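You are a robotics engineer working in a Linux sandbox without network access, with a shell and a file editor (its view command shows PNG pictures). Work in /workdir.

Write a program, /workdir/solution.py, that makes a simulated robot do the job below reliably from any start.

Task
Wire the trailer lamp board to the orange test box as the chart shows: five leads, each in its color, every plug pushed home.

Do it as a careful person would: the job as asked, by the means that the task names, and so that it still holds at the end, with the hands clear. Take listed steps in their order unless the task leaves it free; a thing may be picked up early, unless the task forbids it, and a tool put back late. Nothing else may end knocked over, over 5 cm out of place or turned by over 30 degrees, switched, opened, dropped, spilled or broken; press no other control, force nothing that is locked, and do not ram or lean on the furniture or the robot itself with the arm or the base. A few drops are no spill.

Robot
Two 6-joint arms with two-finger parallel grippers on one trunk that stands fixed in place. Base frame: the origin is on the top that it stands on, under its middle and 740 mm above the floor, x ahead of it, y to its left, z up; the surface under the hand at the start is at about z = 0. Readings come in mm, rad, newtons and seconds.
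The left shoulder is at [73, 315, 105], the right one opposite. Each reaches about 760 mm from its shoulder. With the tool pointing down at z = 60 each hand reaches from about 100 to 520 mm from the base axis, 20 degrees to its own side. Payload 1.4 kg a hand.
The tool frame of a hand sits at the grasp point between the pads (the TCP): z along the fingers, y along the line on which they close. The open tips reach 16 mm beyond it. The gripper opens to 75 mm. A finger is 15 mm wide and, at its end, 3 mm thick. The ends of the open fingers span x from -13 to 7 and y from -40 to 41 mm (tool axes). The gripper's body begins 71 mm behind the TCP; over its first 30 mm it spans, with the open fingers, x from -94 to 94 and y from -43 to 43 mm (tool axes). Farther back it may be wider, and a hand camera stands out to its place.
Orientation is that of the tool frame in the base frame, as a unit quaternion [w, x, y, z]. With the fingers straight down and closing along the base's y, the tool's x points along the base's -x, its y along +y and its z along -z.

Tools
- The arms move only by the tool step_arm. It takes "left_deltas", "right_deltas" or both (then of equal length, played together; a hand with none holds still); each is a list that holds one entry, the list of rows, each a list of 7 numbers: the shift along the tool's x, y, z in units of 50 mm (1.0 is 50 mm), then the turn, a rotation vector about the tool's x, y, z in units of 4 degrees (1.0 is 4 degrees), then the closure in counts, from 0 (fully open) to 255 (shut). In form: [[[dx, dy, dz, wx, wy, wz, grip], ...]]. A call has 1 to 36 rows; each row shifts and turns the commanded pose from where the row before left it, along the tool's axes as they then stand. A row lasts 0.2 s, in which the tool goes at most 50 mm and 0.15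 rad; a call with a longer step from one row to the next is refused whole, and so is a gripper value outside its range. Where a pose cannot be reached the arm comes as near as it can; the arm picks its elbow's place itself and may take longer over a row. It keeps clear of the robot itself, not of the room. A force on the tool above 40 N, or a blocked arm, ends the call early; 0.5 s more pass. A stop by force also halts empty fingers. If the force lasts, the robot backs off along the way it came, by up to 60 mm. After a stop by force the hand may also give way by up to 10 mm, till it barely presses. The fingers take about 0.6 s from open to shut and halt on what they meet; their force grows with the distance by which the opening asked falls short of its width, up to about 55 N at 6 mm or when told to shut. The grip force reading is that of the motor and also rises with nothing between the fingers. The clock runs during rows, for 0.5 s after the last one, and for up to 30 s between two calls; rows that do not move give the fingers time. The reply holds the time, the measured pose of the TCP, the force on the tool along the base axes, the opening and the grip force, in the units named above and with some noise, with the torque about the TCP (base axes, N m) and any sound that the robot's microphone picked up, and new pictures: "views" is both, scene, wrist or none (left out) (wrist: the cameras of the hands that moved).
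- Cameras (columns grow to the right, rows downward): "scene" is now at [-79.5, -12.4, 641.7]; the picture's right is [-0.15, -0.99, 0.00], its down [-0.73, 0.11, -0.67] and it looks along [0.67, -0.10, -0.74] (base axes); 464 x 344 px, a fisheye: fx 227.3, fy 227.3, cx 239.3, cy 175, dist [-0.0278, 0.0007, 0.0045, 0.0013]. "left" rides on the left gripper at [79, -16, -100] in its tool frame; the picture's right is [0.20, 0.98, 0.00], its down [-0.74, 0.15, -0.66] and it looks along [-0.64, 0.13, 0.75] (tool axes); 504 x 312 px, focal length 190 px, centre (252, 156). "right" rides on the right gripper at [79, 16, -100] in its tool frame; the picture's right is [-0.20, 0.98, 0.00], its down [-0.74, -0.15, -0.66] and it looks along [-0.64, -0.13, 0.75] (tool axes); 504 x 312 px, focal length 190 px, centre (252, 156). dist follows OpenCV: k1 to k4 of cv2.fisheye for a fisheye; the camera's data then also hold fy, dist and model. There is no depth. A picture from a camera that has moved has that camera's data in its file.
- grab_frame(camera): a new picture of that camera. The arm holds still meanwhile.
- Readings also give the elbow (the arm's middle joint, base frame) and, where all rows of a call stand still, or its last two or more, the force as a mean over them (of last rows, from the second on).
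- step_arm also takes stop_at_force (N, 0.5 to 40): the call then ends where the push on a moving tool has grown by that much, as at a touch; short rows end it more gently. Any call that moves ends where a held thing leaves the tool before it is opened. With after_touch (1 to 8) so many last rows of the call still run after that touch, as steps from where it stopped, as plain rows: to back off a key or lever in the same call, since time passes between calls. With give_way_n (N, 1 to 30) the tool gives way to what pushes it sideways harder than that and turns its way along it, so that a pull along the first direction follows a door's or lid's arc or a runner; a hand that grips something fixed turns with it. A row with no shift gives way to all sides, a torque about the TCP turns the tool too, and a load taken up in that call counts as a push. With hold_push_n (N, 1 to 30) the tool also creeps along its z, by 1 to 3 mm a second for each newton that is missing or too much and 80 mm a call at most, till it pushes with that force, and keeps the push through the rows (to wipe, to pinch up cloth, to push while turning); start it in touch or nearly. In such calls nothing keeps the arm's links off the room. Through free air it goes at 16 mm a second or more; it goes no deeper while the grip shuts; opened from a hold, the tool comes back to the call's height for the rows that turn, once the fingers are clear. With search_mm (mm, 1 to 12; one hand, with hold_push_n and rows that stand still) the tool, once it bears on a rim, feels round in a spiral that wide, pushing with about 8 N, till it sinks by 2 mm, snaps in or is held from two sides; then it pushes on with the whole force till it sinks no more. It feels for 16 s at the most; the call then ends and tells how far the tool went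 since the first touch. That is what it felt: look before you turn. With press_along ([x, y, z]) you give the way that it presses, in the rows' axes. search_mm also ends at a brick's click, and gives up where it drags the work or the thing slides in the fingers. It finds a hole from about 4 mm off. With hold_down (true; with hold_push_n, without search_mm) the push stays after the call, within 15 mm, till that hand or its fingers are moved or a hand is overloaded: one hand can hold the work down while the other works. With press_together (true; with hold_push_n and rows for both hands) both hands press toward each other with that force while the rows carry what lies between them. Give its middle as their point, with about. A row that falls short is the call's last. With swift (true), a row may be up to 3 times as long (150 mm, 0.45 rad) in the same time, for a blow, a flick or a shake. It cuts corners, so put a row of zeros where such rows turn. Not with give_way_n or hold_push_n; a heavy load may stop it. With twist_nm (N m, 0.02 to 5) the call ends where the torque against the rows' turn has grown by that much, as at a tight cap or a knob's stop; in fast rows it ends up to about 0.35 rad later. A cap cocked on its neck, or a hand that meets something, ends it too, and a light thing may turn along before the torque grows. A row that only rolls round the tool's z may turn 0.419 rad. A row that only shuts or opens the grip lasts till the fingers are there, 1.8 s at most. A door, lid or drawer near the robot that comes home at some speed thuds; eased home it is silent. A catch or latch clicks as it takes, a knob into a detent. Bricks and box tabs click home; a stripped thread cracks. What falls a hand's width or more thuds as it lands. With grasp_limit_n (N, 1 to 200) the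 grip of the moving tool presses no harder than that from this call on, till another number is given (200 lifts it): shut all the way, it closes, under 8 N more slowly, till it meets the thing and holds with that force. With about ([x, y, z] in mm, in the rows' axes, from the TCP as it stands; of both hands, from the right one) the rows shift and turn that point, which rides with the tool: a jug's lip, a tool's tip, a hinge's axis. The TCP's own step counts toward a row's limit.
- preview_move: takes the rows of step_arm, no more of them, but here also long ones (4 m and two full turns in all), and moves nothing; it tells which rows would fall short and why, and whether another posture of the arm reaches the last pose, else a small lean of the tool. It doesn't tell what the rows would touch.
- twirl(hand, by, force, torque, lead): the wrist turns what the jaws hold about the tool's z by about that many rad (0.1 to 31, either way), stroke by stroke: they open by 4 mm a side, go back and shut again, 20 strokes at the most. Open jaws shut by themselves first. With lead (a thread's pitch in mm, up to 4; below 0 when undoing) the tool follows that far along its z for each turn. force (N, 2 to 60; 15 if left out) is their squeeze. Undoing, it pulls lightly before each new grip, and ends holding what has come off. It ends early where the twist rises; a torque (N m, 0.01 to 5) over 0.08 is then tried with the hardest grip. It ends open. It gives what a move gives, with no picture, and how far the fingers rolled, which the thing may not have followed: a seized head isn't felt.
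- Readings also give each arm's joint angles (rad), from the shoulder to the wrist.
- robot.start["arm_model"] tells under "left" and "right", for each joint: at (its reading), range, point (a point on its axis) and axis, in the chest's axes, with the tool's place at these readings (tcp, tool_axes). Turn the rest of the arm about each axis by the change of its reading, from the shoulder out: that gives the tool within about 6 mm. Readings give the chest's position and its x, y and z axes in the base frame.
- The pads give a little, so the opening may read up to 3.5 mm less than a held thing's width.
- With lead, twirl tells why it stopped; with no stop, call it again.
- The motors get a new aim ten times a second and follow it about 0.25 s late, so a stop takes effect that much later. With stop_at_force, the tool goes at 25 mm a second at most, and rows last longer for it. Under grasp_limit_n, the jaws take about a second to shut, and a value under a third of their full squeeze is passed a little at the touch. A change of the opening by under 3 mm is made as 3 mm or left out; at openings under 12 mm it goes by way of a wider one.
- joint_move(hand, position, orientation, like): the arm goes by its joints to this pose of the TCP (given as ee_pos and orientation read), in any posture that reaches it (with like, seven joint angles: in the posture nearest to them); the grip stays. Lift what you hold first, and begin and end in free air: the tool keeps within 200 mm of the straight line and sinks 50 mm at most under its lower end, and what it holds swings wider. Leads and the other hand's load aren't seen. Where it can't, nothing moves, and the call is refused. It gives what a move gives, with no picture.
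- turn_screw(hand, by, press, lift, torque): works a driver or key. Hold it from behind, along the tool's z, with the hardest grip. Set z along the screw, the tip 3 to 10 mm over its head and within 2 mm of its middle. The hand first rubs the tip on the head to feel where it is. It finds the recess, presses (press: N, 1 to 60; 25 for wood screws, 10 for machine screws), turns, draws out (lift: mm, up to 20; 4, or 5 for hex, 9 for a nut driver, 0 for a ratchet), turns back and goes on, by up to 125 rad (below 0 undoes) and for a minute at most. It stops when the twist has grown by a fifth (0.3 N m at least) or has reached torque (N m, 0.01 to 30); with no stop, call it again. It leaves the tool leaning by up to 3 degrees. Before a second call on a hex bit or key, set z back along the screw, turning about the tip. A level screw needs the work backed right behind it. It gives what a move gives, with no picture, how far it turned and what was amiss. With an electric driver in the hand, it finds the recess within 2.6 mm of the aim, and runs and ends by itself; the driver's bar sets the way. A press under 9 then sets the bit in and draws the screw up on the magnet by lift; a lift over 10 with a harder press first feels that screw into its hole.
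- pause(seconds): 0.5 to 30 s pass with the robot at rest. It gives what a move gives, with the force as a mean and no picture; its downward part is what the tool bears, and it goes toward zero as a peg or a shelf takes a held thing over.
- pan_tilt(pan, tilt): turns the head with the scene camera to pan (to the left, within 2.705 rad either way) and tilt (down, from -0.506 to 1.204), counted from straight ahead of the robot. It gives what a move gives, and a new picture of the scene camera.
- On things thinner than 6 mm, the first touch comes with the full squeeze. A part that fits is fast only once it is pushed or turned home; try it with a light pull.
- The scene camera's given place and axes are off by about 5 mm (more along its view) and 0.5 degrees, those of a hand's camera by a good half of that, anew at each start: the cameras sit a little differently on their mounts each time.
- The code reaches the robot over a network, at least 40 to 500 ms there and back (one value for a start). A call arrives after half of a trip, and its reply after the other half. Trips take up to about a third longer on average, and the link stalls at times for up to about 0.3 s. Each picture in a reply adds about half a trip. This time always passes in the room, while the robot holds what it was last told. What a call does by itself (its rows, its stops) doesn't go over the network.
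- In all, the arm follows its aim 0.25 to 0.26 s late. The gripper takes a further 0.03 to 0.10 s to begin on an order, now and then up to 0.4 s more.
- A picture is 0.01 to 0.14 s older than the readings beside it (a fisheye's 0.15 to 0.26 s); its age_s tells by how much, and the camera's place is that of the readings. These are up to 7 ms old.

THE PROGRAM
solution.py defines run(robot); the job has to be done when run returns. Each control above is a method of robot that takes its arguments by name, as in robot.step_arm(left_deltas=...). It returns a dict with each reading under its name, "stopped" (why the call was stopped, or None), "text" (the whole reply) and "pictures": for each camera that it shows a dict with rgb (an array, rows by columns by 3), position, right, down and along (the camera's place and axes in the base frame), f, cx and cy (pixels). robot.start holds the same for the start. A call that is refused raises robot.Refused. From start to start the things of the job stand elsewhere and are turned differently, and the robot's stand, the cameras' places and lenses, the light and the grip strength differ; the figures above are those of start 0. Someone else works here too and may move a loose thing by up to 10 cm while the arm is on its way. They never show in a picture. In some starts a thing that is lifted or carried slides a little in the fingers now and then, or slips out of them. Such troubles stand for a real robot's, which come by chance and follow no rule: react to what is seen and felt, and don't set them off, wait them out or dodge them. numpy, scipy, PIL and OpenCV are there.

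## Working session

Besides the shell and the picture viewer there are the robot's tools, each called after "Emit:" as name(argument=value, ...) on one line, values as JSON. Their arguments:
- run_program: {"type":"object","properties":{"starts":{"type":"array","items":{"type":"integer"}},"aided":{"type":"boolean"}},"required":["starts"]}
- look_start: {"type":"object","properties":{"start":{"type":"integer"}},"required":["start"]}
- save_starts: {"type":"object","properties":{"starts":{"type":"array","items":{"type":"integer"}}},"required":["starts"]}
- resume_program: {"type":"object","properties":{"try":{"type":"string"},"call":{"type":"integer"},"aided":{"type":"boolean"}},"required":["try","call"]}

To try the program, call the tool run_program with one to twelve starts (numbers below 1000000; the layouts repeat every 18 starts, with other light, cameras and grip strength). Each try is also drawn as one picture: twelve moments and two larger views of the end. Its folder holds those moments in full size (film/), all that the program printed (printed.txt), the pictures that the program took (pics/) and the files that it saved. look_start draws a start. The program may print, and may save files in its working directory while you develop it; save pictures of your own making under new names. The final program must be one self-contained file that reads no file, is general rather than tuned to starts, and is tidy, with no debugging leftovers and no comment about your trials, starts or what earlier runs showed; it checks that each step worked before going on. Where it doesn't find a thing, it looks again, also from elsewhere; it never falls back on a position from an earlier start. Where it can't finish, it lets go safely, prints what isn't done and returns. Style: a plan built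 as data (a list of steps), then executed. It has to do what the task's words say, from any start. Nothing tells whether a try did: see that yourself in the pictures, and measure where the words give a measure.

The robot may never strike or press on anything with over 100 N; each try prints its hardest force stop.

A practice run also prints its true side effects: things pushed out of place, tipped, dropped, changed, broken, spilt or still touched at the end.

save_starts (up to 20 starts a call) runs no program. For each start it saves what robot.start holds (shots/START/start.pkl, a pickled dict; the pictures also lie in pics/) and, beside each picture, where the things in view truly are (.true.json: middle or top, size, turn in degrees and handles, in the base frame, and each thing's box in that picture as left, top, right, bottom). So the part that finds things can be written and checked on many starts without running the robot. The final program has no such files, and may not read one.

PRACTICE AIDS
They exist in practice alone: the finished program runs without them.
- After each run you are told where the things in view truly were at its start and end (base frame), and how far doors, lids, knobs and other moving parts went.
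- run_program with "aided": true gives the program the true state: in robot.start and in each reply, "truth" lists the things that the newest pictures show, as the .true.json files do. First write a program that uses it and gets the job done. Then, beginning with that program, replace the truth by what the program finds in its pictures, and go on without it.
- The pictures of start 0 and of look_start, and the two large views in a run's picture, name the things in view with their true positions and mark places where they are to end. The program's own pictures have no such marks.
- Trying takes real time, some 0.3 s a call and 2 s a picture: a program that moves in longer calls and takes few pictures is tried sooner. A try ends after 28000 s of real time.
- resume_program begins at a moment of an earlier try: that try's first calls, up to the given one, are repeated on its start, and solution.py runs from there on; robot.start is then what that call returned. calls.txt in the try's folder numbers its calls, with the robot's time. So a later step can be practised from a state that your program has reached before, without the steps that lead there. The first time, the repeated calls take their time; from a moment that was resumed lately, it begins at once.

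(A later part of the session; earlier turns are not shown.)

```bash
cd /workdir; sed -n 1,290p src/g_work.py
```

```text
# ---------------------------------------------------------------- looking for plugs

def viewpoints(bench, hand, spots):
    """Joint angles from which a hand's camera looks down on the bench, and which of some spots it then sees well."""
    x = RANDOM.uniform([130, -1.9, 100, -0.7, 0.0, -1.9], [620, 1.9, 210, 0.7, 1.0, 1.9], (6000, 6))
    position = hand.chain.base + np.c_[x[:, 0] * np.cos(x[:, 1]), x[:, 0] * np.sin(x[:, 1]), x[:, 2]]
    T = leaning(position, x[:, 1] + x[:, 3], x[:, 4], x[:, 5])
    q, room = hand.joints(T)
    good = (room > 0.15) & (bench.on_table(position) > -60)
    q, T = q[good], T[good]
    good = (bench.clearance(hand, q) > 40) & (bench.apart(hand, q) > 40) & (bench.over_cords(hand, q) > 30)
    q, T = q[good], T[good]
    sight = (T @ hand.mount)[:, None, :3, 3] - spots
    return q, in_clear_view(hand, T, spots) & (size(sight) < 330) & (sight[..., 2] > 0.62 * size(sight))


def scan(bench, hands, spots, weights, most):
    """Yields pictures from different places, each with its hand, that cover the likeliest spots first."""
    weights, eyes = weights.copy(), [np.zeros(3)]
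    for _ in range(most):
        hand = min(hands, key=lambda hand: size(spots[weights.argmax()] - hand.chain.base))
        if not bench.other(hand).kind:
            bench.park(bench.other(hand))
        q, sees = viewpoints(bench, hand, spots)
        eye = (hand.forward(q) @ hand.mount)[:, :3, 3]
        best = np.argmax(sees @ weights * np.minimum(size(eye[:, None] - eyes).min(1), 130) / (1 + 0.15 * size(q - hand.q)))
        eyes.append(eye[best])
        weights[weights.argmax()] *= 0.5
        weights[sees[best]] *= 0.1
        bench.travel(hand, q[best])
        yield hand, hand.look()


def loose_plugs(bench, hand, picture, colour):
    """The plugs of a colour that lie on the table or on a panel, each with its score."""
    sight = PlugSight(picture, colour, hand.table)
    found = sight.lying(RADIUS, lambda points: (bench.off_panels(points) > 3) & (bench.on_table(points) > -15))
    for panel in bench.panels:
        found += [(0.8 * score, plug) for score, plug in sight.lying(panel.height + RADIUS, panel.under) if bench.off_panels(middle(plug)) > 6]
    note('look', hand, sight, *[plug for _, plug in found])  #dev
    return found


def survey_leads(bench):
    """Notes where each lead's plugs lie."""
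    spots, best = bench_spots(bench), {}
    aside = np.abs(spots[:, 1] - bench.box.place[1])
    weights = np.exp(-((aside - 420) / 190) ** 4 - ((spots[:, 0] - 350) / 220) ** 4)
    for hand in bench.hands:
        own = (spots[:, 1] > bench.box.place[1]) == (hand is bench.left)
        for _, picture in scan(bench, [hand], spots[own], weights[own], 3):
            for colour in COLOURS:
                for score, plug in loose_plugs(bench, hand, picture, colour):
                    if score > best.get(colour, 0):
                        best[colour], bench.last_seen[colour] = score, middle(plug)
    say('survey', {c: (float(round(best[c], 2)), bench.last_seen[c][:2].round().tolist()) for c in best})  #dev


def neighbours(hand, picture, plug):
    """How much of the table is taken up by cords and plugs: beside the sleeve and beside the pin, on the left and on the right."""
    level = pose(plug[:3, 3]) @ about(2, np.arctan2(plug[1, 2], plug[0, 2]))
    likes = np.max([likeness(picture.rgb, colour, hand.table) for colour in COLOURS], 0)
    return np.array([[sample(likes, picture.project(apply(level, [[a, side * b, 0] for a in along for b in across]))[None]).mean()
                      for side in (1, -1)]
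                     for along, across in ((range(-26, -5, 2), range(11, 19, 2)), (range(3, 18, 2), range(6, 15, 2)))])


def find_plug(bench, grips, most):
    """A loose plug of the lead at hand, with the best of some grips (hand, kind, cost) for it and the hand's pose."""
    spots, ways = bench_spots(bench), []
    weights = 0.004 + np.exp(-(size(spots - bench.last_seen.get(bench.colour, spots.mean(0))) / 90) ** 2)
    for count, (viewer, picture) in enumerate(scan(bench, [hand for hand, _, _ in grips], spots, weights, most)):
        for score, plug in loose_plugs(bench, viewer, picture, bench.colour):
            crowd = neighbours(viewer, picture, plug).max(1)
            for hand, kind, extra in grips:
                cost, T = plan_pick(bench, hand, plug, kind == "pin")
                misses = sum(way == (hand, kind) and size(place - middle(plug)) < 20 for way, place in bench.missed)
                if cost < 24:
                    cost += extra + 10 * crowd[int(kind == "pin")] + 40 * short(score, 0.55) + 10 * misses + 3 * RANDOM.random()
                    ways.append((cost, hand, kind, plug, T))
                else: say('   too awkward', hand.side, kind, cost.round(), plug[:3, 3].round(), plug[:2, 2])  #dev
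        if ways and min(way[0] for way in ways) < 14 + 4 * count:
            say('found', bench.colour, 'views', count + 1, 'costs', np.sort([way[0] for way in ways])[:4])  #dev
            return min(ways, key=lambda way: way[0])[1:]
    say('costs', np.sort([way[0] for way in ways])[:4])  #dev
    raise Trouble(f"no {bench.colour} plug is seen where it can be taken")


def cord_votes(bench, hand, picture, colour, points):
    """Whether a picture shows something thin of a colour at some points, and whether it could: white is lost among the board's labels."""
    like = likeness(picture.rgb, colour, hand.table)
    thin = cv2.dilate(cv2.morphologyEx(like, cv2.MORPH_TOPHAT, np.ones((11, 11))), np.ones((5, 5))) > 0.4
    pixels = np.clip(picture.project(points), 0, 2 * picture.centre - 1)
    seen = in_clear_view(hand, picture.camera @ inv(hand.mount), points) & (size(points - picture.camera[:3, 3]) < 380)
    if colour == "white":
        seen &= ~bench.board.under(picture.on_level(pixels, bench.board.height))
    columns, rows = pixels.astype(int).T
    return [thin[rows, columns] & seen, seen]


def find_cord(bench):
    """A hand and its pose for pinching the cord of the lead at hand where several pictures agree on it, away from the leads that are set."""
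    space = np.vstack([level_grid(height, (0, -700), (620, 900), 5).reshape(-1, 3) for height in range(2, 140, 5)])
    gaps = bench.off_panels(space)
    space = space[(gaps > 8) & ((gaps < 80) | (space[:, 2] < 5)) & (bench.on_table(space) > 0)]
    spots, tally, colours = bench_spots(bench), 0, [bench.colour, *set(bench.plugged.values())]
    weights = 0.1 + np.exp(-(bench.off_panels(spots) / 100) ** 2)
    for most in (10, 3, 3):
        for hand, picture in scan(bench, bench.hands, spots, weights, most):
            tally = tally + np.array([cord_votes(bench, hand, picture, colour, space) for colour in colours], np.float32)
            note('cord', hand, PlugSight(picture, bench.colour, hand.table))  #dev
        shares = tally[:, 0] / (tally[:, 1] + 1.5)
        best = np.argsort(-shares[0])[:300]
        spots, weights = space[best], shares[0, best] ** 4
    cord, ways = space[shares[0] > 0.6], []
    avoided = np.vstack([space[(shares[1:] > 0.6).any(0)], *[place for (_, kind), place in bench.missed if kind == "cord"]])
    STORE.setdefault('cords', []).append((len(LOG), space[shares[0] > 0.4], tally[0][:, shares[0] > 0.4]))  #dev
    for point in RANDOM.permutation(cord)[:40]:
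        spreads, axes = np.linalg.eigh(np.cov(cord[size(cord - point) < 22, :2].T, bias=True))
        centre = np.maximum(cord[size(cord - point) < 12].mean(0) - 5 * UP, [-np.inf, -np.inf, RADIUS])
        along = pose(centre) @ about(2, np.arctan2(*axes[::-1, 1])) @ about(1, np.pi / 2) @ pose([0, 0, 18])
        risk = 35 - size(avoided - centre).min(initial=35) + 4 * RANDOM.random()
        for hand in bench.hands if spreads[1] > 40 + 2 * spreads[0] else []:
            cost, T = plan_pick(bench, hand, along, False)
            ways.append((cost + risk + 0.3 * short(bench.over_cords(hand, hand.joints(T)[0]), 0), hand, T))
    say('   cord', len(cord), shares[0].max(), np.sort([way[0] for way in ways])[:6])  #dev
    if not ways or min(way[0] for way in ways) > 45:
        raise Trouble(f"the {bench.colour} cord isn't seen where it can be taken")
    return min(ways, key=lambda way: way[0])[1:]


# ---------------------------------------------------------------- taking and passing plugs

def between_pads(hand, plug):
    """The hold that closing the fingers on a plug gives."""
    local = inv(hand.pose) @ plug
    return pose(local[:3, 3] * [1, 0, 1]) @ about(1, angle_of(local))


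def measure_hold(hand, colour):
    """Updates how the plug sits between the pads; the camera tells little of its distance and angle."""
    sight, guess = hand.sight(colour), hand.pose @ hand.hold
    plug, score = fit_plug([sight], guess, (3, 0.4, 3, 0.01, 0.02, 0))
    wide, wide_score = fit_plug([sight], guess, (8, 0.4, 8, 0.01, 0.03, 0))
    if wide_score > score + 0.08:
        plug, score = wide, wide_score
    ray = unit(plug[:3, 3] - sight.picture.camera[:3, 3])
    plug = pose(0.7 * ray * ((guess - plug)[:3, 3] @ ray)) @ plug
    note('hold', hand, sight, plug)  #dev
    say('   hold', hand.side, 'score', round(score, 2), 'off', (inv(guess) @ plug)[:3, 3], 'angle', np.degrees([angle_of(hand.hold), angle_of(inv(hand.pose) @ plug)]), hand.opening)  #dev
    if score > 0.22:
        hand.hold = inv(hand.pose) @ plug


def grips(hand, kind):
    least, most = {"pin": (0.8, 4.5), "cord": (0.3, 13.8)}.get(kind, (9.5, 13.8))
    return least < hand.opening < most


def pick(bench, hand, kind, plug, T):
    """Takes a plug off the table, by its pin or its sleeve."""
    colour, by_pin = bench.colour, kind == "pin"
    say('pick', colour, hand.side, kind, plug[:3, 3], plug[:2, 2], 'angle', np.degrees(angle_of(inv(T) @ plug)).round(), 'tilt', np.degrees(T[2, 1]).round())  #dev
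    bench.last_seen[colour] = middle(plug)
    bench.missed.append(((hand, kind), middle(plug)))
    if not bench.other(hand).kind:
        bench.park(bench.other(hand))
    hand.open_to(30)
    bench.travel(hand, hand.joints(raised(T, 45))[0])
    link = inv(plug) @ T
    for height, least in ((14, 0.27), (4, 0)):
        sight = hand.sight(colour)
        seen, score = fit_plug([sight], plug, (0, 4, 4, 0.1, 0, 0), pull=0.002)
        note('pick', hand, sight, seen)  #dev
        say('   seen', round(score, 2), (inv(plug) @ seen)[:3, 3])  #dev
        if score < least:
            raise Trouble(f"the {colour} plug is no longer where it was seen")
        if score > 0.27:
            plug, picture = seen, sight.picture
        hand.line(raised(plug @ link, height))
    crowd = neighbours(hand, picture, plug)[0] > 0.45
    width = 18 if by_pin else 24
    aside = np.cross(UP, plug[:3, 2]) * (int(crowd[1]) - int(crowd[0])) * (width / 2 - (4 if by_pin else 5.5))
    say('   crowd', neighbours(hand, picture, plug).ravel() * 10, aside)  #dev
    hand.open_to(width)
    tips = [[x, side * (hand.opening / 2 + 3), 15.3] for x in (-5.7, 6.1) for side in (1, -1)]
    for _ in range(3):
        goal = pose(aside) @ plug @ link
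        hand.settle(raised(goal, 12 if crowd.any() else 4))
        hand.press(raised(goal, -2), 1.5)
        eye, rise = picture.camera[:3, 3], apply(hand.pose, tips)[:, 2].min() + 0.8 + RADIUS - plug[2, 3]
        plug = pose((plug[:3, 3] - eye) * np.clip(rise, -4, 4) / (plug[2, 3] - eye[2])) @ plug
        miss = (inv(pose(aside) @ plug) @ hand.pose @ inv(link))[:3, 3]
        say('   down', 'rise', rise.round(1), 'miss', miss)  #dev
        if abs(miss[2]) < (1.7 if by_pin else 4) and abs(miss[1]) < 4:
            break
        hand.line(raised(hand.pose, 5), free=False)
    else:
        hand.press(raised(pose(aside) @ plug @ link, -2), 1.5)
    hold = between_pads(hand, plug)
    hand.open_to(0)
    say('   closed', hand.opening)  #dev
    if not grips(hand, kind):
        raise Trouble(f"the {hand.side} hand missed the {colour} plug")
    hand.hold, hand.kind = hold, kind
    bench.missed.pop()
    bench.last_way = UP
    hand.line(raised(plug @ link, 45))


def hoist(bench, hand):
    """Lifts the held end till the lead hangs free; where the cord may run under a panel, straight up from there."""
    place = hand.pose[:3, 3]
    cord = apply(hand.pose @ hand.hold, np.linspace(TAIL, 6 * TAIL, 10)) * [1, 1, 0]
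    covered = cord[bench.off_panels(cord + RADIUS * UP) < 0]
    if len(covered) and place[2] < 70:
        q, room = reaching(hand, covered.mean(0) + 170 * UP)
        say('   covered', covered.mean(0), room, bench.clearance(hand, q))  #dev
        if room[0] > 0.1 and bench.clearance(hand, q[0]) > 15 and bench.over_cords(hand, q[0]) > 15:
            place = covered.mean(0)
            bench.travel(hand, q[0], pace=GENTLY)
    bench.travel(hand, aloft(hand, place), pace=22)
    peek(bench, 'hoisted', hand)  #dev


def shake_free(bench, hand):
    """Swings the hanging lead over open ground, so that another one that has come along with it falls off."""
    bench.travel(hand, aloft(hand, open_ground(bench, hand)), pace=22)
    for way in [[25, -25, 0], [25, 25, 0]] * 2:
        hand.send(np.outer([1, -1, -1, 1] * 4 + [0] * 4, np.r_[way @ hand.pose[:3, :3], 0, 0, 0]))
    peek(bench, 'shaken', hand)  #dev


def lay_out(bench, hand):
    """Lets the lead's free end down on bare table within the right hand's reach."""
    if not bench.other(hand).kind:
        bench.park(bench.other(hand))
    hoist(bench, hand)
    spot, path = plan_laying(bench, hand)
    bench.travel(hand, aloft(hand, spot), pace=20)
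    bench.robot.pause(seconds=2)
    peek(bench, 'high', hand)  #dev
    hand.follow(path, pace=16)
    peek(bench, 'low', hand)  #dev
    bench.last_seen[bench.colour] = spot


def release(bench, hand):
    """Opens a hand and withdraws it along its fingers, so that no cord stays round them."""
    hand.hold = hand.kind = None
    hand.open_to(26)
    bench.park(hand, backing=2)


def put_down(bench, hand):
    """Lays the held plug on the nearest bare table and lets go."""
    spots = bench_spots(bench)
    spots = spots[bare(bench, spots) > 10]
    q, room = reaching(hand, spots + 35 * UP)
    cost = (1000 * short(room, 0.12) + size(spots - hand.pose[:3, 3]) + 3 * short(bare(bench, spots), 50)
            + 5 * short(bench.clearance(hand, q, 3), 30) + 5 * short(bench.apart(hand, q), 40) + 3 * short(bench.slack(hand, hand.forward(q)), 170))
    with suppress(Trouble):
        bench.travel(hand, q[cost.argmin()], pace=GENTLY)
    bench.last_seen[bench.colour] = hand.pose[:3, 3] * [1, 1, 0]
    release(bench, hand)


def take_lead(bench):
    """Takes either end of the lead off the table."""
    hand, *way = find_plug(bench, [(bench.right, "pin", 0), (bench.left, "sleeve", 4), (bench.right, "sleeve", 8)], 12)
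    pick(bench, hand, *way)
    hoist(bench, hand)
    if any(size(other - bench.last_seen[bench.colour]) < 280 for other in bench.other_leads()):
        shake_free(bench, hand)


def fetch_lead(bench):
    """Lifts a lead whose plugs can't be taken by its cord, and lays it on open ground."""
    hand, T = find_cord(bench)
    bench.missed.append(((hand, "cord"), apply(T, [0, 0, 9])))
    bench.park(bench.other(hand))
    hand.open_to(26)
    bench.travel(hand, hand.joints(raised(T, 60))[0])
    hand.line(raised(T, 5))
    hand.press(raised(T, -2), 1.5)
    peek(bench, 'pinch', hand); note('cord', hand, hand.sight(bench.colour))  #dev
    hand.open_to(0)
    say('   pinched', hand.side, T[:3, 3], hand.opening)  #dev
```

```bash
cd /workdir; sed -n 290,560p src/g_work.py; cat src/d_hand.py
```

```text
    say('   pinched', hand.side, T[:3, 3], hand.opening)  #dev
    if not grips(hand, "cord"):
        raise Trouble(f"the {hand.side} hand missed the {bench.colour} cord")
    hand.hold, hand.kind = np.eye(4), "cord"
    hand.line(raised(T, 45))
    bench.travel(hand, aloft(hand, T[:3, 3]), pace=GENTLY)
    bench.travel(hand, aloft(hand, open_ground(bench, hand)), pace=GENTLY)
    put_down(bench, hand)


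def take_loose_end(bench):
    pick(bench, *find_plug(bench, [(bench.right, "pin", 0)], 4))


def take_other_end(bench):
    lay_out(bench, bench.left)
    take_loose_end(bench)


def move_lead(bench):
    lay_out(bench, bench.right)
    drop_right(bench)


def drop_left(bench):
    put_down(bench, bench.left)


def drop_right(bench):
    put_down(bench, bench.right)


def fit_offered(sights, giver):
    """The pose and score of a plug held by its pin, which may have slid or swung round between the pads."""
    expected, pivot = giver.pose @ giver.hold, pose(apply(giver.hold, [0, 0, 8]))
    plug, score = fit_plug(sights, expected, (3, 3, 3, 0.05, 0.05, 0))
    swung = giver.pose @ pivot @ about(1, rad(np.arange(-120, 121, 6))) @ inv(pivot) @ giver.hold
    for guess in (expected, swung[np.argmax(sights[-1].credit(swung))]):
        other, other_score = fit_plug(sights, guess, (7, 7, 7, 0.15, 0.15, 0))
        if other_score > score + 0.1:
            plug, score = other, other_score
    return plug, score


def hand_over(bench):
    """Passes the plug from the right hand, which has it by the pin, to the left, which takes the sleeve from the back."""
    giver, taker, colour, hold = bench.right, bench.left, bench.colour, hold_behind(rad(25))
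    anchors = [panel.sockets()[index, 1] for panel, index in bench.own_sockets()]
    given, roll = plan_meeting(bench, hold, np.array([bench.box.place[0] - 70, max(anchors + [bench.box.place[1]]) - 160, 180]))
    link = about(2, roll) @ inv(hold)
    bench.park(taker)
    bench.travel(giver, giver.joints(given)[0], pace=22)
    taker.open_to(26)
    for _ in range(3):
        sights = []
        bench.travel(taker, taker.joints(backed(giver.pose @ giver.hold @ link, 50))[0])
        for distance in (12, 0):
            sights.append(taker.sight(colour))
            giver.note(taker.reply)
            expected = giver.pose @ giver.hold
            plug, score = fit_offered(sights, giver)
            note('take', taker, sights[-1], plug)  #dev
            say('   seen', round(score, 2), (inv(expected) @ plug)[:3, 3], np.degrees(turn_of(inv(expected) @ plug)))  #dev
            if not grips(giver, "pin"):
                raise Trouble(f"the {colour} plug slipped out of the right hand")
            plug = plug if score > 0.25 else expected
            if plug[:3, 2] @ expected[:3, 2] < np.cos(rad(12)) or taker.joints(plug @ link)[1] < 0.02:
                giver.hold = between_pads(giver, plug)
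                raise Trouble(f"the {colour} plug has turned in the right hand")
            taker.line(backed(plug @ link, distance))
        taker.settle(plug @ link)
        taken = between_pads(taker, plug)
        taker.open_to(0)
        say('   closed', taker.opening)  #dev
        if grips(taker, "back"):
            break
        taker.open_to(26)
        taker.line(backed(taker.pose, 50))
    else:
        raise Trouble(f"the left hand can't take the {colour} plug over")
    giver.open_to(14)
    giver.hold, giver.kind, taker.hold, taker.kind = None, None, taken, "back"
    giver.line(backed(giver.pose, 45))
    taker.lit = taker.q
    measure_hold(taker, colour)
    bench.park(giver)


def review_hold(bench):
    """Goes back to where the left hand got its plug and sees how it sits now."""
    bench.travel(bench.left, bench.left.lit, pace=22)
    measure_hold(bench.left, bench.colour)


def carry(bench, poses):
    """Brings the left hand to the first of some poses. A right hand that holds the other end keeps up stage by stage."""
    left, right = bench.hands
    goal = left.joints(poses[0])[0]
    if right.kind:
        stages = left.forward(np.linspace(left.q, goal, int(size((poses[0] - left.pose)[:3, 3]) / 125) + 2)[1:-1])
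        for T in stages:
            q, room = left.joints(raised(T, short(T[2, 3], 170)))
            if room > 0.05:
                bench.travel(right, plan_waiting(bench, np.array([left.pose, left.forward(q)])), pace=GENTLY)
                bench.travel(left, q, pace=GENTLY)
        bench.travel(right, plan_waiting(bench, np.array([left.pose, *poses])), pace=GENTLY)
    bench.travel(left, goal, pace=GENTLY)


# ---------------------------------------------------------------- setting plugs

class Seat:
    """The left hand's work at one socket. Places are those of the pin's tip as the arm reads them."""

    def __init__(self, bench, panel, index):
        self.bench, self.hand, self.socket = bench, bench.left, panel.sockets()[index]
        self.turn, self.top = plan_insertion(bench, self.hand, self.hand.hold, self.socket)
        self.tip = apply(self.hand.hold, [0, 0, PIN])
        self.axes = about(2, self.turn)[:3, :2].T

    def over(self, height, aside=(0, 0), tilt=(0, 0)):
        mouth = pose(self.socket + aside @ self.axes, tilt @ self.axes)
        return mouth @ upright((PIN + height) * UP, self.turn) @ inv(self.hand.hold)

    @property
    def place(self):
        return apply(self.hand.pose, self.tip)

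    def aim(self):
        """Comes down over the socket as the camera shows it."""
        for height, reach in ((30, 22), (8, 0), (3, 0)):
            picture = self.hand.look()
            if not self.bench.inspect(picture):
                self.hand.line(self.over(self.top - PIN))
                raise Trouble("things on the bench have changed")
            rings = find_rings(picture, self.socket[2], self.socket - reach - 12, self.socket + reach + 12)
            near = [ring for ring in rings if size(ring - self.socket) < reach]
            centre, share = fit_ring(picture, near[0] if near else self.socket)
            note('hover', self.hand, PlugSight(picture, 'blue', self.hand.table), self.hand.pose @ self.hand.hold)  #dev
            say('   socket', (centre - self.socket)[:2], round(share, 2), len(near))  #dev
            if share > 0.5:
                self.socket = centre
            self.hand.line(self.over(height))

    def touch(self, aside):
        """Sets the tip down; gives how deep it sank and, if the ring shows, the way from the tip to its centre."""
        self.hand.settle(self.over(2, aside), self.tip)
        self.hand.press(self.over(-3, aside), 4, self.tip)
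        picture = self.hand.look()
        centre, share = fit_ring(picture, self.place - aside @ self.axes)
        depth, miss = self.socket[2] - self.place[2], centre - self.place
        note('touch', self.hand, PlugSight(picture, 'blue', self.hand.table), self.hand.pose @ self.hand.hold)  #dev
        say('   sunk', round(depth, 1), 'aside', np.array(aside), 'miss', self.axes @ miss, round(share, 2), np.array(self.hand.reply['left_ft_force']))  #dev
        return depth, miss + aside @ self.axes if share > 0.5 else np.zeros(3)

    def enter(self):
        """Feels the panel's level beside the hole, then tries the hole till the pin sinks in."""
        for _ in range(3):
            depth, miss = self.touch(np.array([0, 5.0]))
            self.socket = self.socket + miss + (2.5 - depth) * UP
            self.hand.line(self.over(3, (0, 5)), free=False)
            if abs(depth - 2.5) < 3:
                break
        for attempt, ahead in enumerate([0, 0, 0, 0, 1.5, -1.5, 3, -3, 5, -5, 7, -7, 9, -9, 2, -2, 4, -4, 6, -6]):
            depth, miss = self.touch(np.array([ahead, RANDOM.normal(0, 0.06 * attempt)]))
            if depth > 4.7:
                self.socket = np.r_[self.place[:2], self.socket[2]]
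                return True
            self.socket = self.socket + 0.7 * np.clip(miss, -4, 4)
            self.hand.line(self.over(3), free=False)
        return False

    def push_home(self):
        """Pushes till the plug snaps in, rocking it if it binds; then seats it with a last push and eases off."""
        rocks = [rad(lean) * np.array([np.cos(way), np.sin(way)]) for lean in (3, 6) for way in rad([90, 270, 0, 180])]
        before = self.hand.seated
        for force, tilt in [(8, (0, 0)), (14, (0, 0))] + [(15, tilt) for tilt in rocks[:4]] + [(20, tilt) for tilt in [(0, 0)] + rocks]:
            with suppress(Trouble):
                self.hand.press(self.over(-PIN, tilt=tilt), force, self.tip)
            say('   pushed', force, np.degrees(tilt), self.hand.seated > before, self.place - self.socket, np.array(self.hand.reply['left_ft_force']))  #dev
            if self.hand.seated > before:
                break
        for force in (15, 4):
            with suppress(Trouble):
                self.hand.press(self.over(-PIN), force, self.tip)
        say('   eased', self.place - self.socket)  #dev
        return self.hand.seated > before


def insert(bench):
    """Sets the plug that the left hand holds in the next of its sockets, pushes it home and lets go."""
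    hand, colour = bench.left, bench.colour
    panel, index = next(seat for seat in bench.seats(colour) if seat not in bench.plugged)
    seat = Seat(bench, panel, index)
    carry(bench, [seat.over(seat.top - PIN), seat.over(0)])
    peek(bench, 'top', hand)  #dev
    seat.aim()
    if not (seat.enter() and seat.push_home()):
        hand.line(seat.over(seat.top - PIN), free=False)
        raise Trouble(f"the {colour} plug doesn't go home in the {panel.name}")
    leave = seat.over(seat.top - PIN)
    hand.open_to(28)
    hand.hold = hand.kind = None
    bench.plugged[panel, index] = colour
    hand.line(backed(hand.pose, 30))
    note('after', hand, hand.sight(colour), upright(seat.socket))  #dev
    say('   truth', [(t['centre'], t['tilt']) for t in hand.reply.get('truth') or [] if t['name'] == colour + ' bullet plug'])  #dev
    hand.line(leave, pace=GENTLY)
    bench.inspect(hand.look())


def check_wiring(bench):
    """Looks over the sockets, and on from elsewhere while a plug that was heard to come out isn't found."""
    sockets = np.vstack([panel.sockets() for panel in bench.panels])
    for _, picture in scan(bench, [bench.left], sockets, np.ones(len(sockets)), 8):
        bench.inspect(picture)
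        note('check', bench.left, PlugSight(picture, 'blue', bench.left.table))  #dev
        if not bench.popped:
            break


def withdraw(bench):
    for hand in bench.hands:
        bench.park(hand)


def unplug(bench):
    """Draws the end that is set out again, to get at the other by lifting the lead."""
    hand, colour, (panel, index) = bench.left, bench.colour, bench.own_sockets()[0]
    bench.park(bench.right)
    hand.hold = hold_behind(rad(25))
    seat = Seat(bench, panel, index)
    hand.open_to(28)
    bench.travel(hand, hand.joints(seat.over(seat.top - PIN))[0])
    hand.line(backed(seat.over(-PIN), 30))
    sight = hand.sight(colour)
    plug, score = fit_plug([sight], upright(seat.socket, seat.turn), (4, 4, 0, 0, 0, 0))
    note('unplug', hand, sight, plug)  #dev
    say('   seen', round(score, 2), plug[:3, 3] - seat.socket)  #dev
    if score > 0.25:
        seat.socket = plug[:3, 3]
    hand.line(seat.over(-PIN))
    hand.settle(seat.over(-PIN))
    hand.open_to(0)
    if not grips(hand, "back"):
        raise Trouble(f"the left hand missed the {colour} plug")
    for force in (6, 12, 18, 24):
        hand.press(seat.over(-PIN + 4), -force, seat.tip)
        say('   pulled', force, seat.place - seat.socket, np.array(hand.reply['left_ft_force'])); peek(bench, 'pulled', hand)  #dev
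        if seat.place[2] > seat.socket[2]:
            break
    else:
        hand.press(seat.over(-PIN), 0, seat.tip)
        raise Trouble(f"the {colour} plug doesn't come out")
    del bench.plugged[panel, index]
    hand.kind = "back"
    hand.line(seat.over(seat.top - PIN), free=False)


# ---------------------------------------------------------------- hands

HAND_BALLS = np.array([[1, 0, 8, 10], [-6, 0, -10, 20], [-16, 0, -36, 29], [-8, 24, -76, 24], [-8, -24, -76, 24],
                       [-78, 24, -76, 24], [-78, -24, -76, 24], [-44, 0, -70, 42], [-80, 0, -104, 20],
                       [-44, 0, -125, 33], [-44, 0, -166, 36], [25, 0, -123, 12], [55, 0, -119, 16], [90, 0, -110, 30]])
BACKLASH = rad([0.12, 0.05, 0.02, 0.03, 0.07, 0.05])
STIFFNESS = np.array([45, 45, 50, 17, 12, 8]) * 1000
JOINT_SETS = np.array(list(product((0, 1), repeat=6)))


class Hand:
    """One arm with its gripper and camera. Poses are true ones: corrected for the joints' offsets and the foot's place."""

    def __init__(self, robot, side):
        self.robot, self.side, self.chain = robot, side, Chain(robot.start, side)
        self.offsets, self.foot, self.grip = np.zeros(6), np.eye(4), 0
        self.heading, self.bias = np.zeros(6), np.zeros((2, 6))
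        self.hold = self.kind = self.table = self.lit = None
        self.seated = 0
        self.q = self.aim = np.array(robot.start[f"{side}_joint angles"])[Chain.JOINTS]
        self.note(robot.start)
        data = robot.start["pictures"][side]
        self.mount = inv(self.pose) @ frame(data["position"], data["right"], data["down"], data["along"])
        self.relax()

    def note(self, reply):
        self.reply = reply
        self.reading = np.array(reply[f"{self.side}_joint angles"])[Chain.JOINTS]
        self.q = np.clip(self.q, self.reading - BACKLASH, self.reading + BACKLASH)
        self.opening = reply[f"{self.side}_opening"]
        return reply

    def forward(self, q):
        return self.foot @ self.chain.forward(q + self.offsets)

    @property
    def pose(self):
        return self.forward(self.q)

    def joints(self, T):
        return self.chain.inverse(inv(self.foot) @ T, self.offsets)

    def balls(self, q):
        """Centres and radii of balls that cover the hand and then the arm."""
        links, points = [self.foot @ link for link in self.chain.shifts(q + self.offsets)], self.chain.points
        share = np.linspace(0, 1, 5)[:, None]
        parts = [apply(links[5] @ self.chain.rest, HAND_BALLS[:, :3]), apply(links[3], points[4:5]),
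                 apply(links[2], points[3] + share * (points[2] - points[3])),
                 apply(links[1], points[2] + share[1:] * (points[1] - points[2]))]
        return np.concatenate(parts, -2), np.r_[HAND_BALLS[:, 3], 38, [42] * 9]

    def friction(self, q):
        """How far each joint trails its aim, going up and going down."""
        reach = size((apply(self.chain.forward(q), self.chain.wrist) - self.chain.base)[:2])
        return self.bias + [[1], [-1]] * (BACKLASH + rad([0.33, max(0.3, reach / 320 - 0.2), 0.82, 0.9, 0.65, 0.52]))

    def send(self, rows, **options):
        """Plays rows of shift (mm) and turn (rad), counting plugs that are heard to snap in or pop out; gives the reason if they were cut short."""
        rows = [[*(row[:3] / 50), *(row[3:] / rad(4)), self.grip] for row in np.asarray(rows, float)]
        for first in range(0, len(rows), 36):
            part = np.array(rows[first:first + 36]).tolist()
            reply = self.note(self.robot.step_arm(**{f"{self.side}_deltas": [part]}, **options))
            heard = reply["text"].partition("heard:")[2]
            self.seated += heard.count("snap") - heard.count("pop")
            if reply["stopped"] or "out of reach" in reply["text"]:
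                self.relax()
                return reply["stopped"] or "out of reach"
        return None

    def relax(self):
        """Sets the arm's aim to where it is."""
        self.aim, self.heading = self.reading, np.zeros(6)
        T = self.chain.forward(self.aim)
        with suppress(self.robot.Refused):
            self.note(self.robot.joint_move(hand=self.side, position=T[:3, 3].tolist(), like=self.reply[f"{self.side}_joint angles"],
                                            orientation=np.roll(Rotation.from_matrix(T[:3, :3]).as_quat(), 1).tolist()))

    def follow(self, path, pace=25, free=True, load=0):
        """Goes through joint angles, leading each joint by its friction; in free air it learns that friction."""
        aims, last = [self.aim], self.q
        for q in path:
            moving = np.abs(q - last) > rad(0.03)
            self.heading = np.where(moving, np.sign(q - last), self.heading)
            up, down = self.friction(q)
            aim = q + load + (up + down) / 2 + np.where(moving, 0.5, 0.3) * self.heading * (up - down)
            aim = np.clip(aim, *(self.chain.limits + [0.01, -0.01]).T)
            ends = self.chain.forward(np.linspace(aims[-1], aim, 9))
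            change = inv(ends[:-1]) @ ends[1:]
            count = 8 * max(size(change[:, :3, 3]).max(), 300 * size(turn_of(change)).max()) / pace
            aims += list(np.linspace(aims[-1], aim, int(count) + 2)[1:])
            last = q
        poses = self.chain.forward(np.array(aims + aims[-1:] * (3 if len(aims) > 5 else 1)))
        change = inv(poses[:-1]) @ poses[1:]
        self.aim = aims[-1]
        if len(path) > 1:
            self.q = path[-2]
        stopped = self.send(np.c_[change[:, :3, 3], turn_of(change)])
        if stopped:
            raise Trouble(f"the {self.side} arm was stopped: {stopped}")
        LOG[-1].update(aim=self.aim, goal=last, side=self.side, q=self.q, pace=pace, free=free)  #dev
        if free and pace > 12:
            self.bias = 0.5 * self.bias
        elif free:
            used = moving & (self.heading == [[1], [-1]])
            self.bias = np.clip(self.bias + 0.7 * used * (last - self.q), -rad(1), rad(1))

    def press(self, T, force, point=(0, 0, 15), pace=4):
        """Goes to a pose in which a point of the hand bears down with about this force, leading the soft joints to suit."""
        levers = (apply(self.forward(self.q + 1e-3 * np.eye(6)), point) - apply(self.pose, point))[:, 2] / 1e-3
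        self.line(T, pace, free=False, load=-force * levers / STIFFNESS)

    def line(self, T, pace=12, free=True, load=0):
        """Goes straight to a pose."""
        start = self.pose
        shift, turn = T[:3, 3] - start[:3, 3], turn_of(inv(start) @ T)
        share = np.linspace(0, 1, int(max(size(shift) / 12, size(turn) / 0.1)) + 2)[1:, None]
        path, room = self.joints(pose(share * shift) @ start @ pose(turn=share * turn))
        if room.min() < 0:
            raise Trouble(f"the {self.side} hand can't reach its goal")
        self.follow(path, pace, free, load)

    def settle(self, T, point=(0, 0, 12), within=1.2):
        """Brings a point of the hand to its place at the pose T, by those joints that do it most exactly."""
        def miss(q):
            now = self.forward(q)
            return np.concatenate([apply(T, point) - apply(now, point), 25 * turn_of(T @ inv(now))], -1)

        for _ in range(6):
            error = miss(self.q)
            TRACE.append(size(error))  #dev
            if size(error) < within:
                break
            levers = (error - miss(self.q + 1e-3 * np.eye(6))).T / 1e-3
            used = levers * JOINT_SETS[:, None, :]
            across = np.swapaxes(used, 1, 2)
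            steps = np.linalg.solve(across @ used + 200 * np.eye(6), across @ error[:, None])[..., 0]
            left = size(steps @ levers.T - error) ** 2 + (used ** 2).sum((1, 2)) * rad(0.12) ** 2
            if left.argmin() == 0:
                break
            self.follow([self.q + steps[left.argmin()]], pace=12)
        say('   settle', np.array(TRACE), ''); TRACE.clear()  #dev
        if size(miss(self.q)) > 9:
            raise Trouble(f"something holds the {self.side} hand back")

    def open_to(self, width):
        self.grip = round(255 * (1 - width / 75))
        self.send(np.zeros((2, 6)))

    def look(self):
        self.send(np.zeros((1, 6)), views="wrist")
        pictures = self.reply.get("pictures") or self.robot.grab_frame(camera=self.side)["pictures"]
        return Picture(pictures[self.side], self.pose @ self.mount, self.q)

    def sight(self, colour):
        return PlugSight(self.look(), colour, self.table)
```

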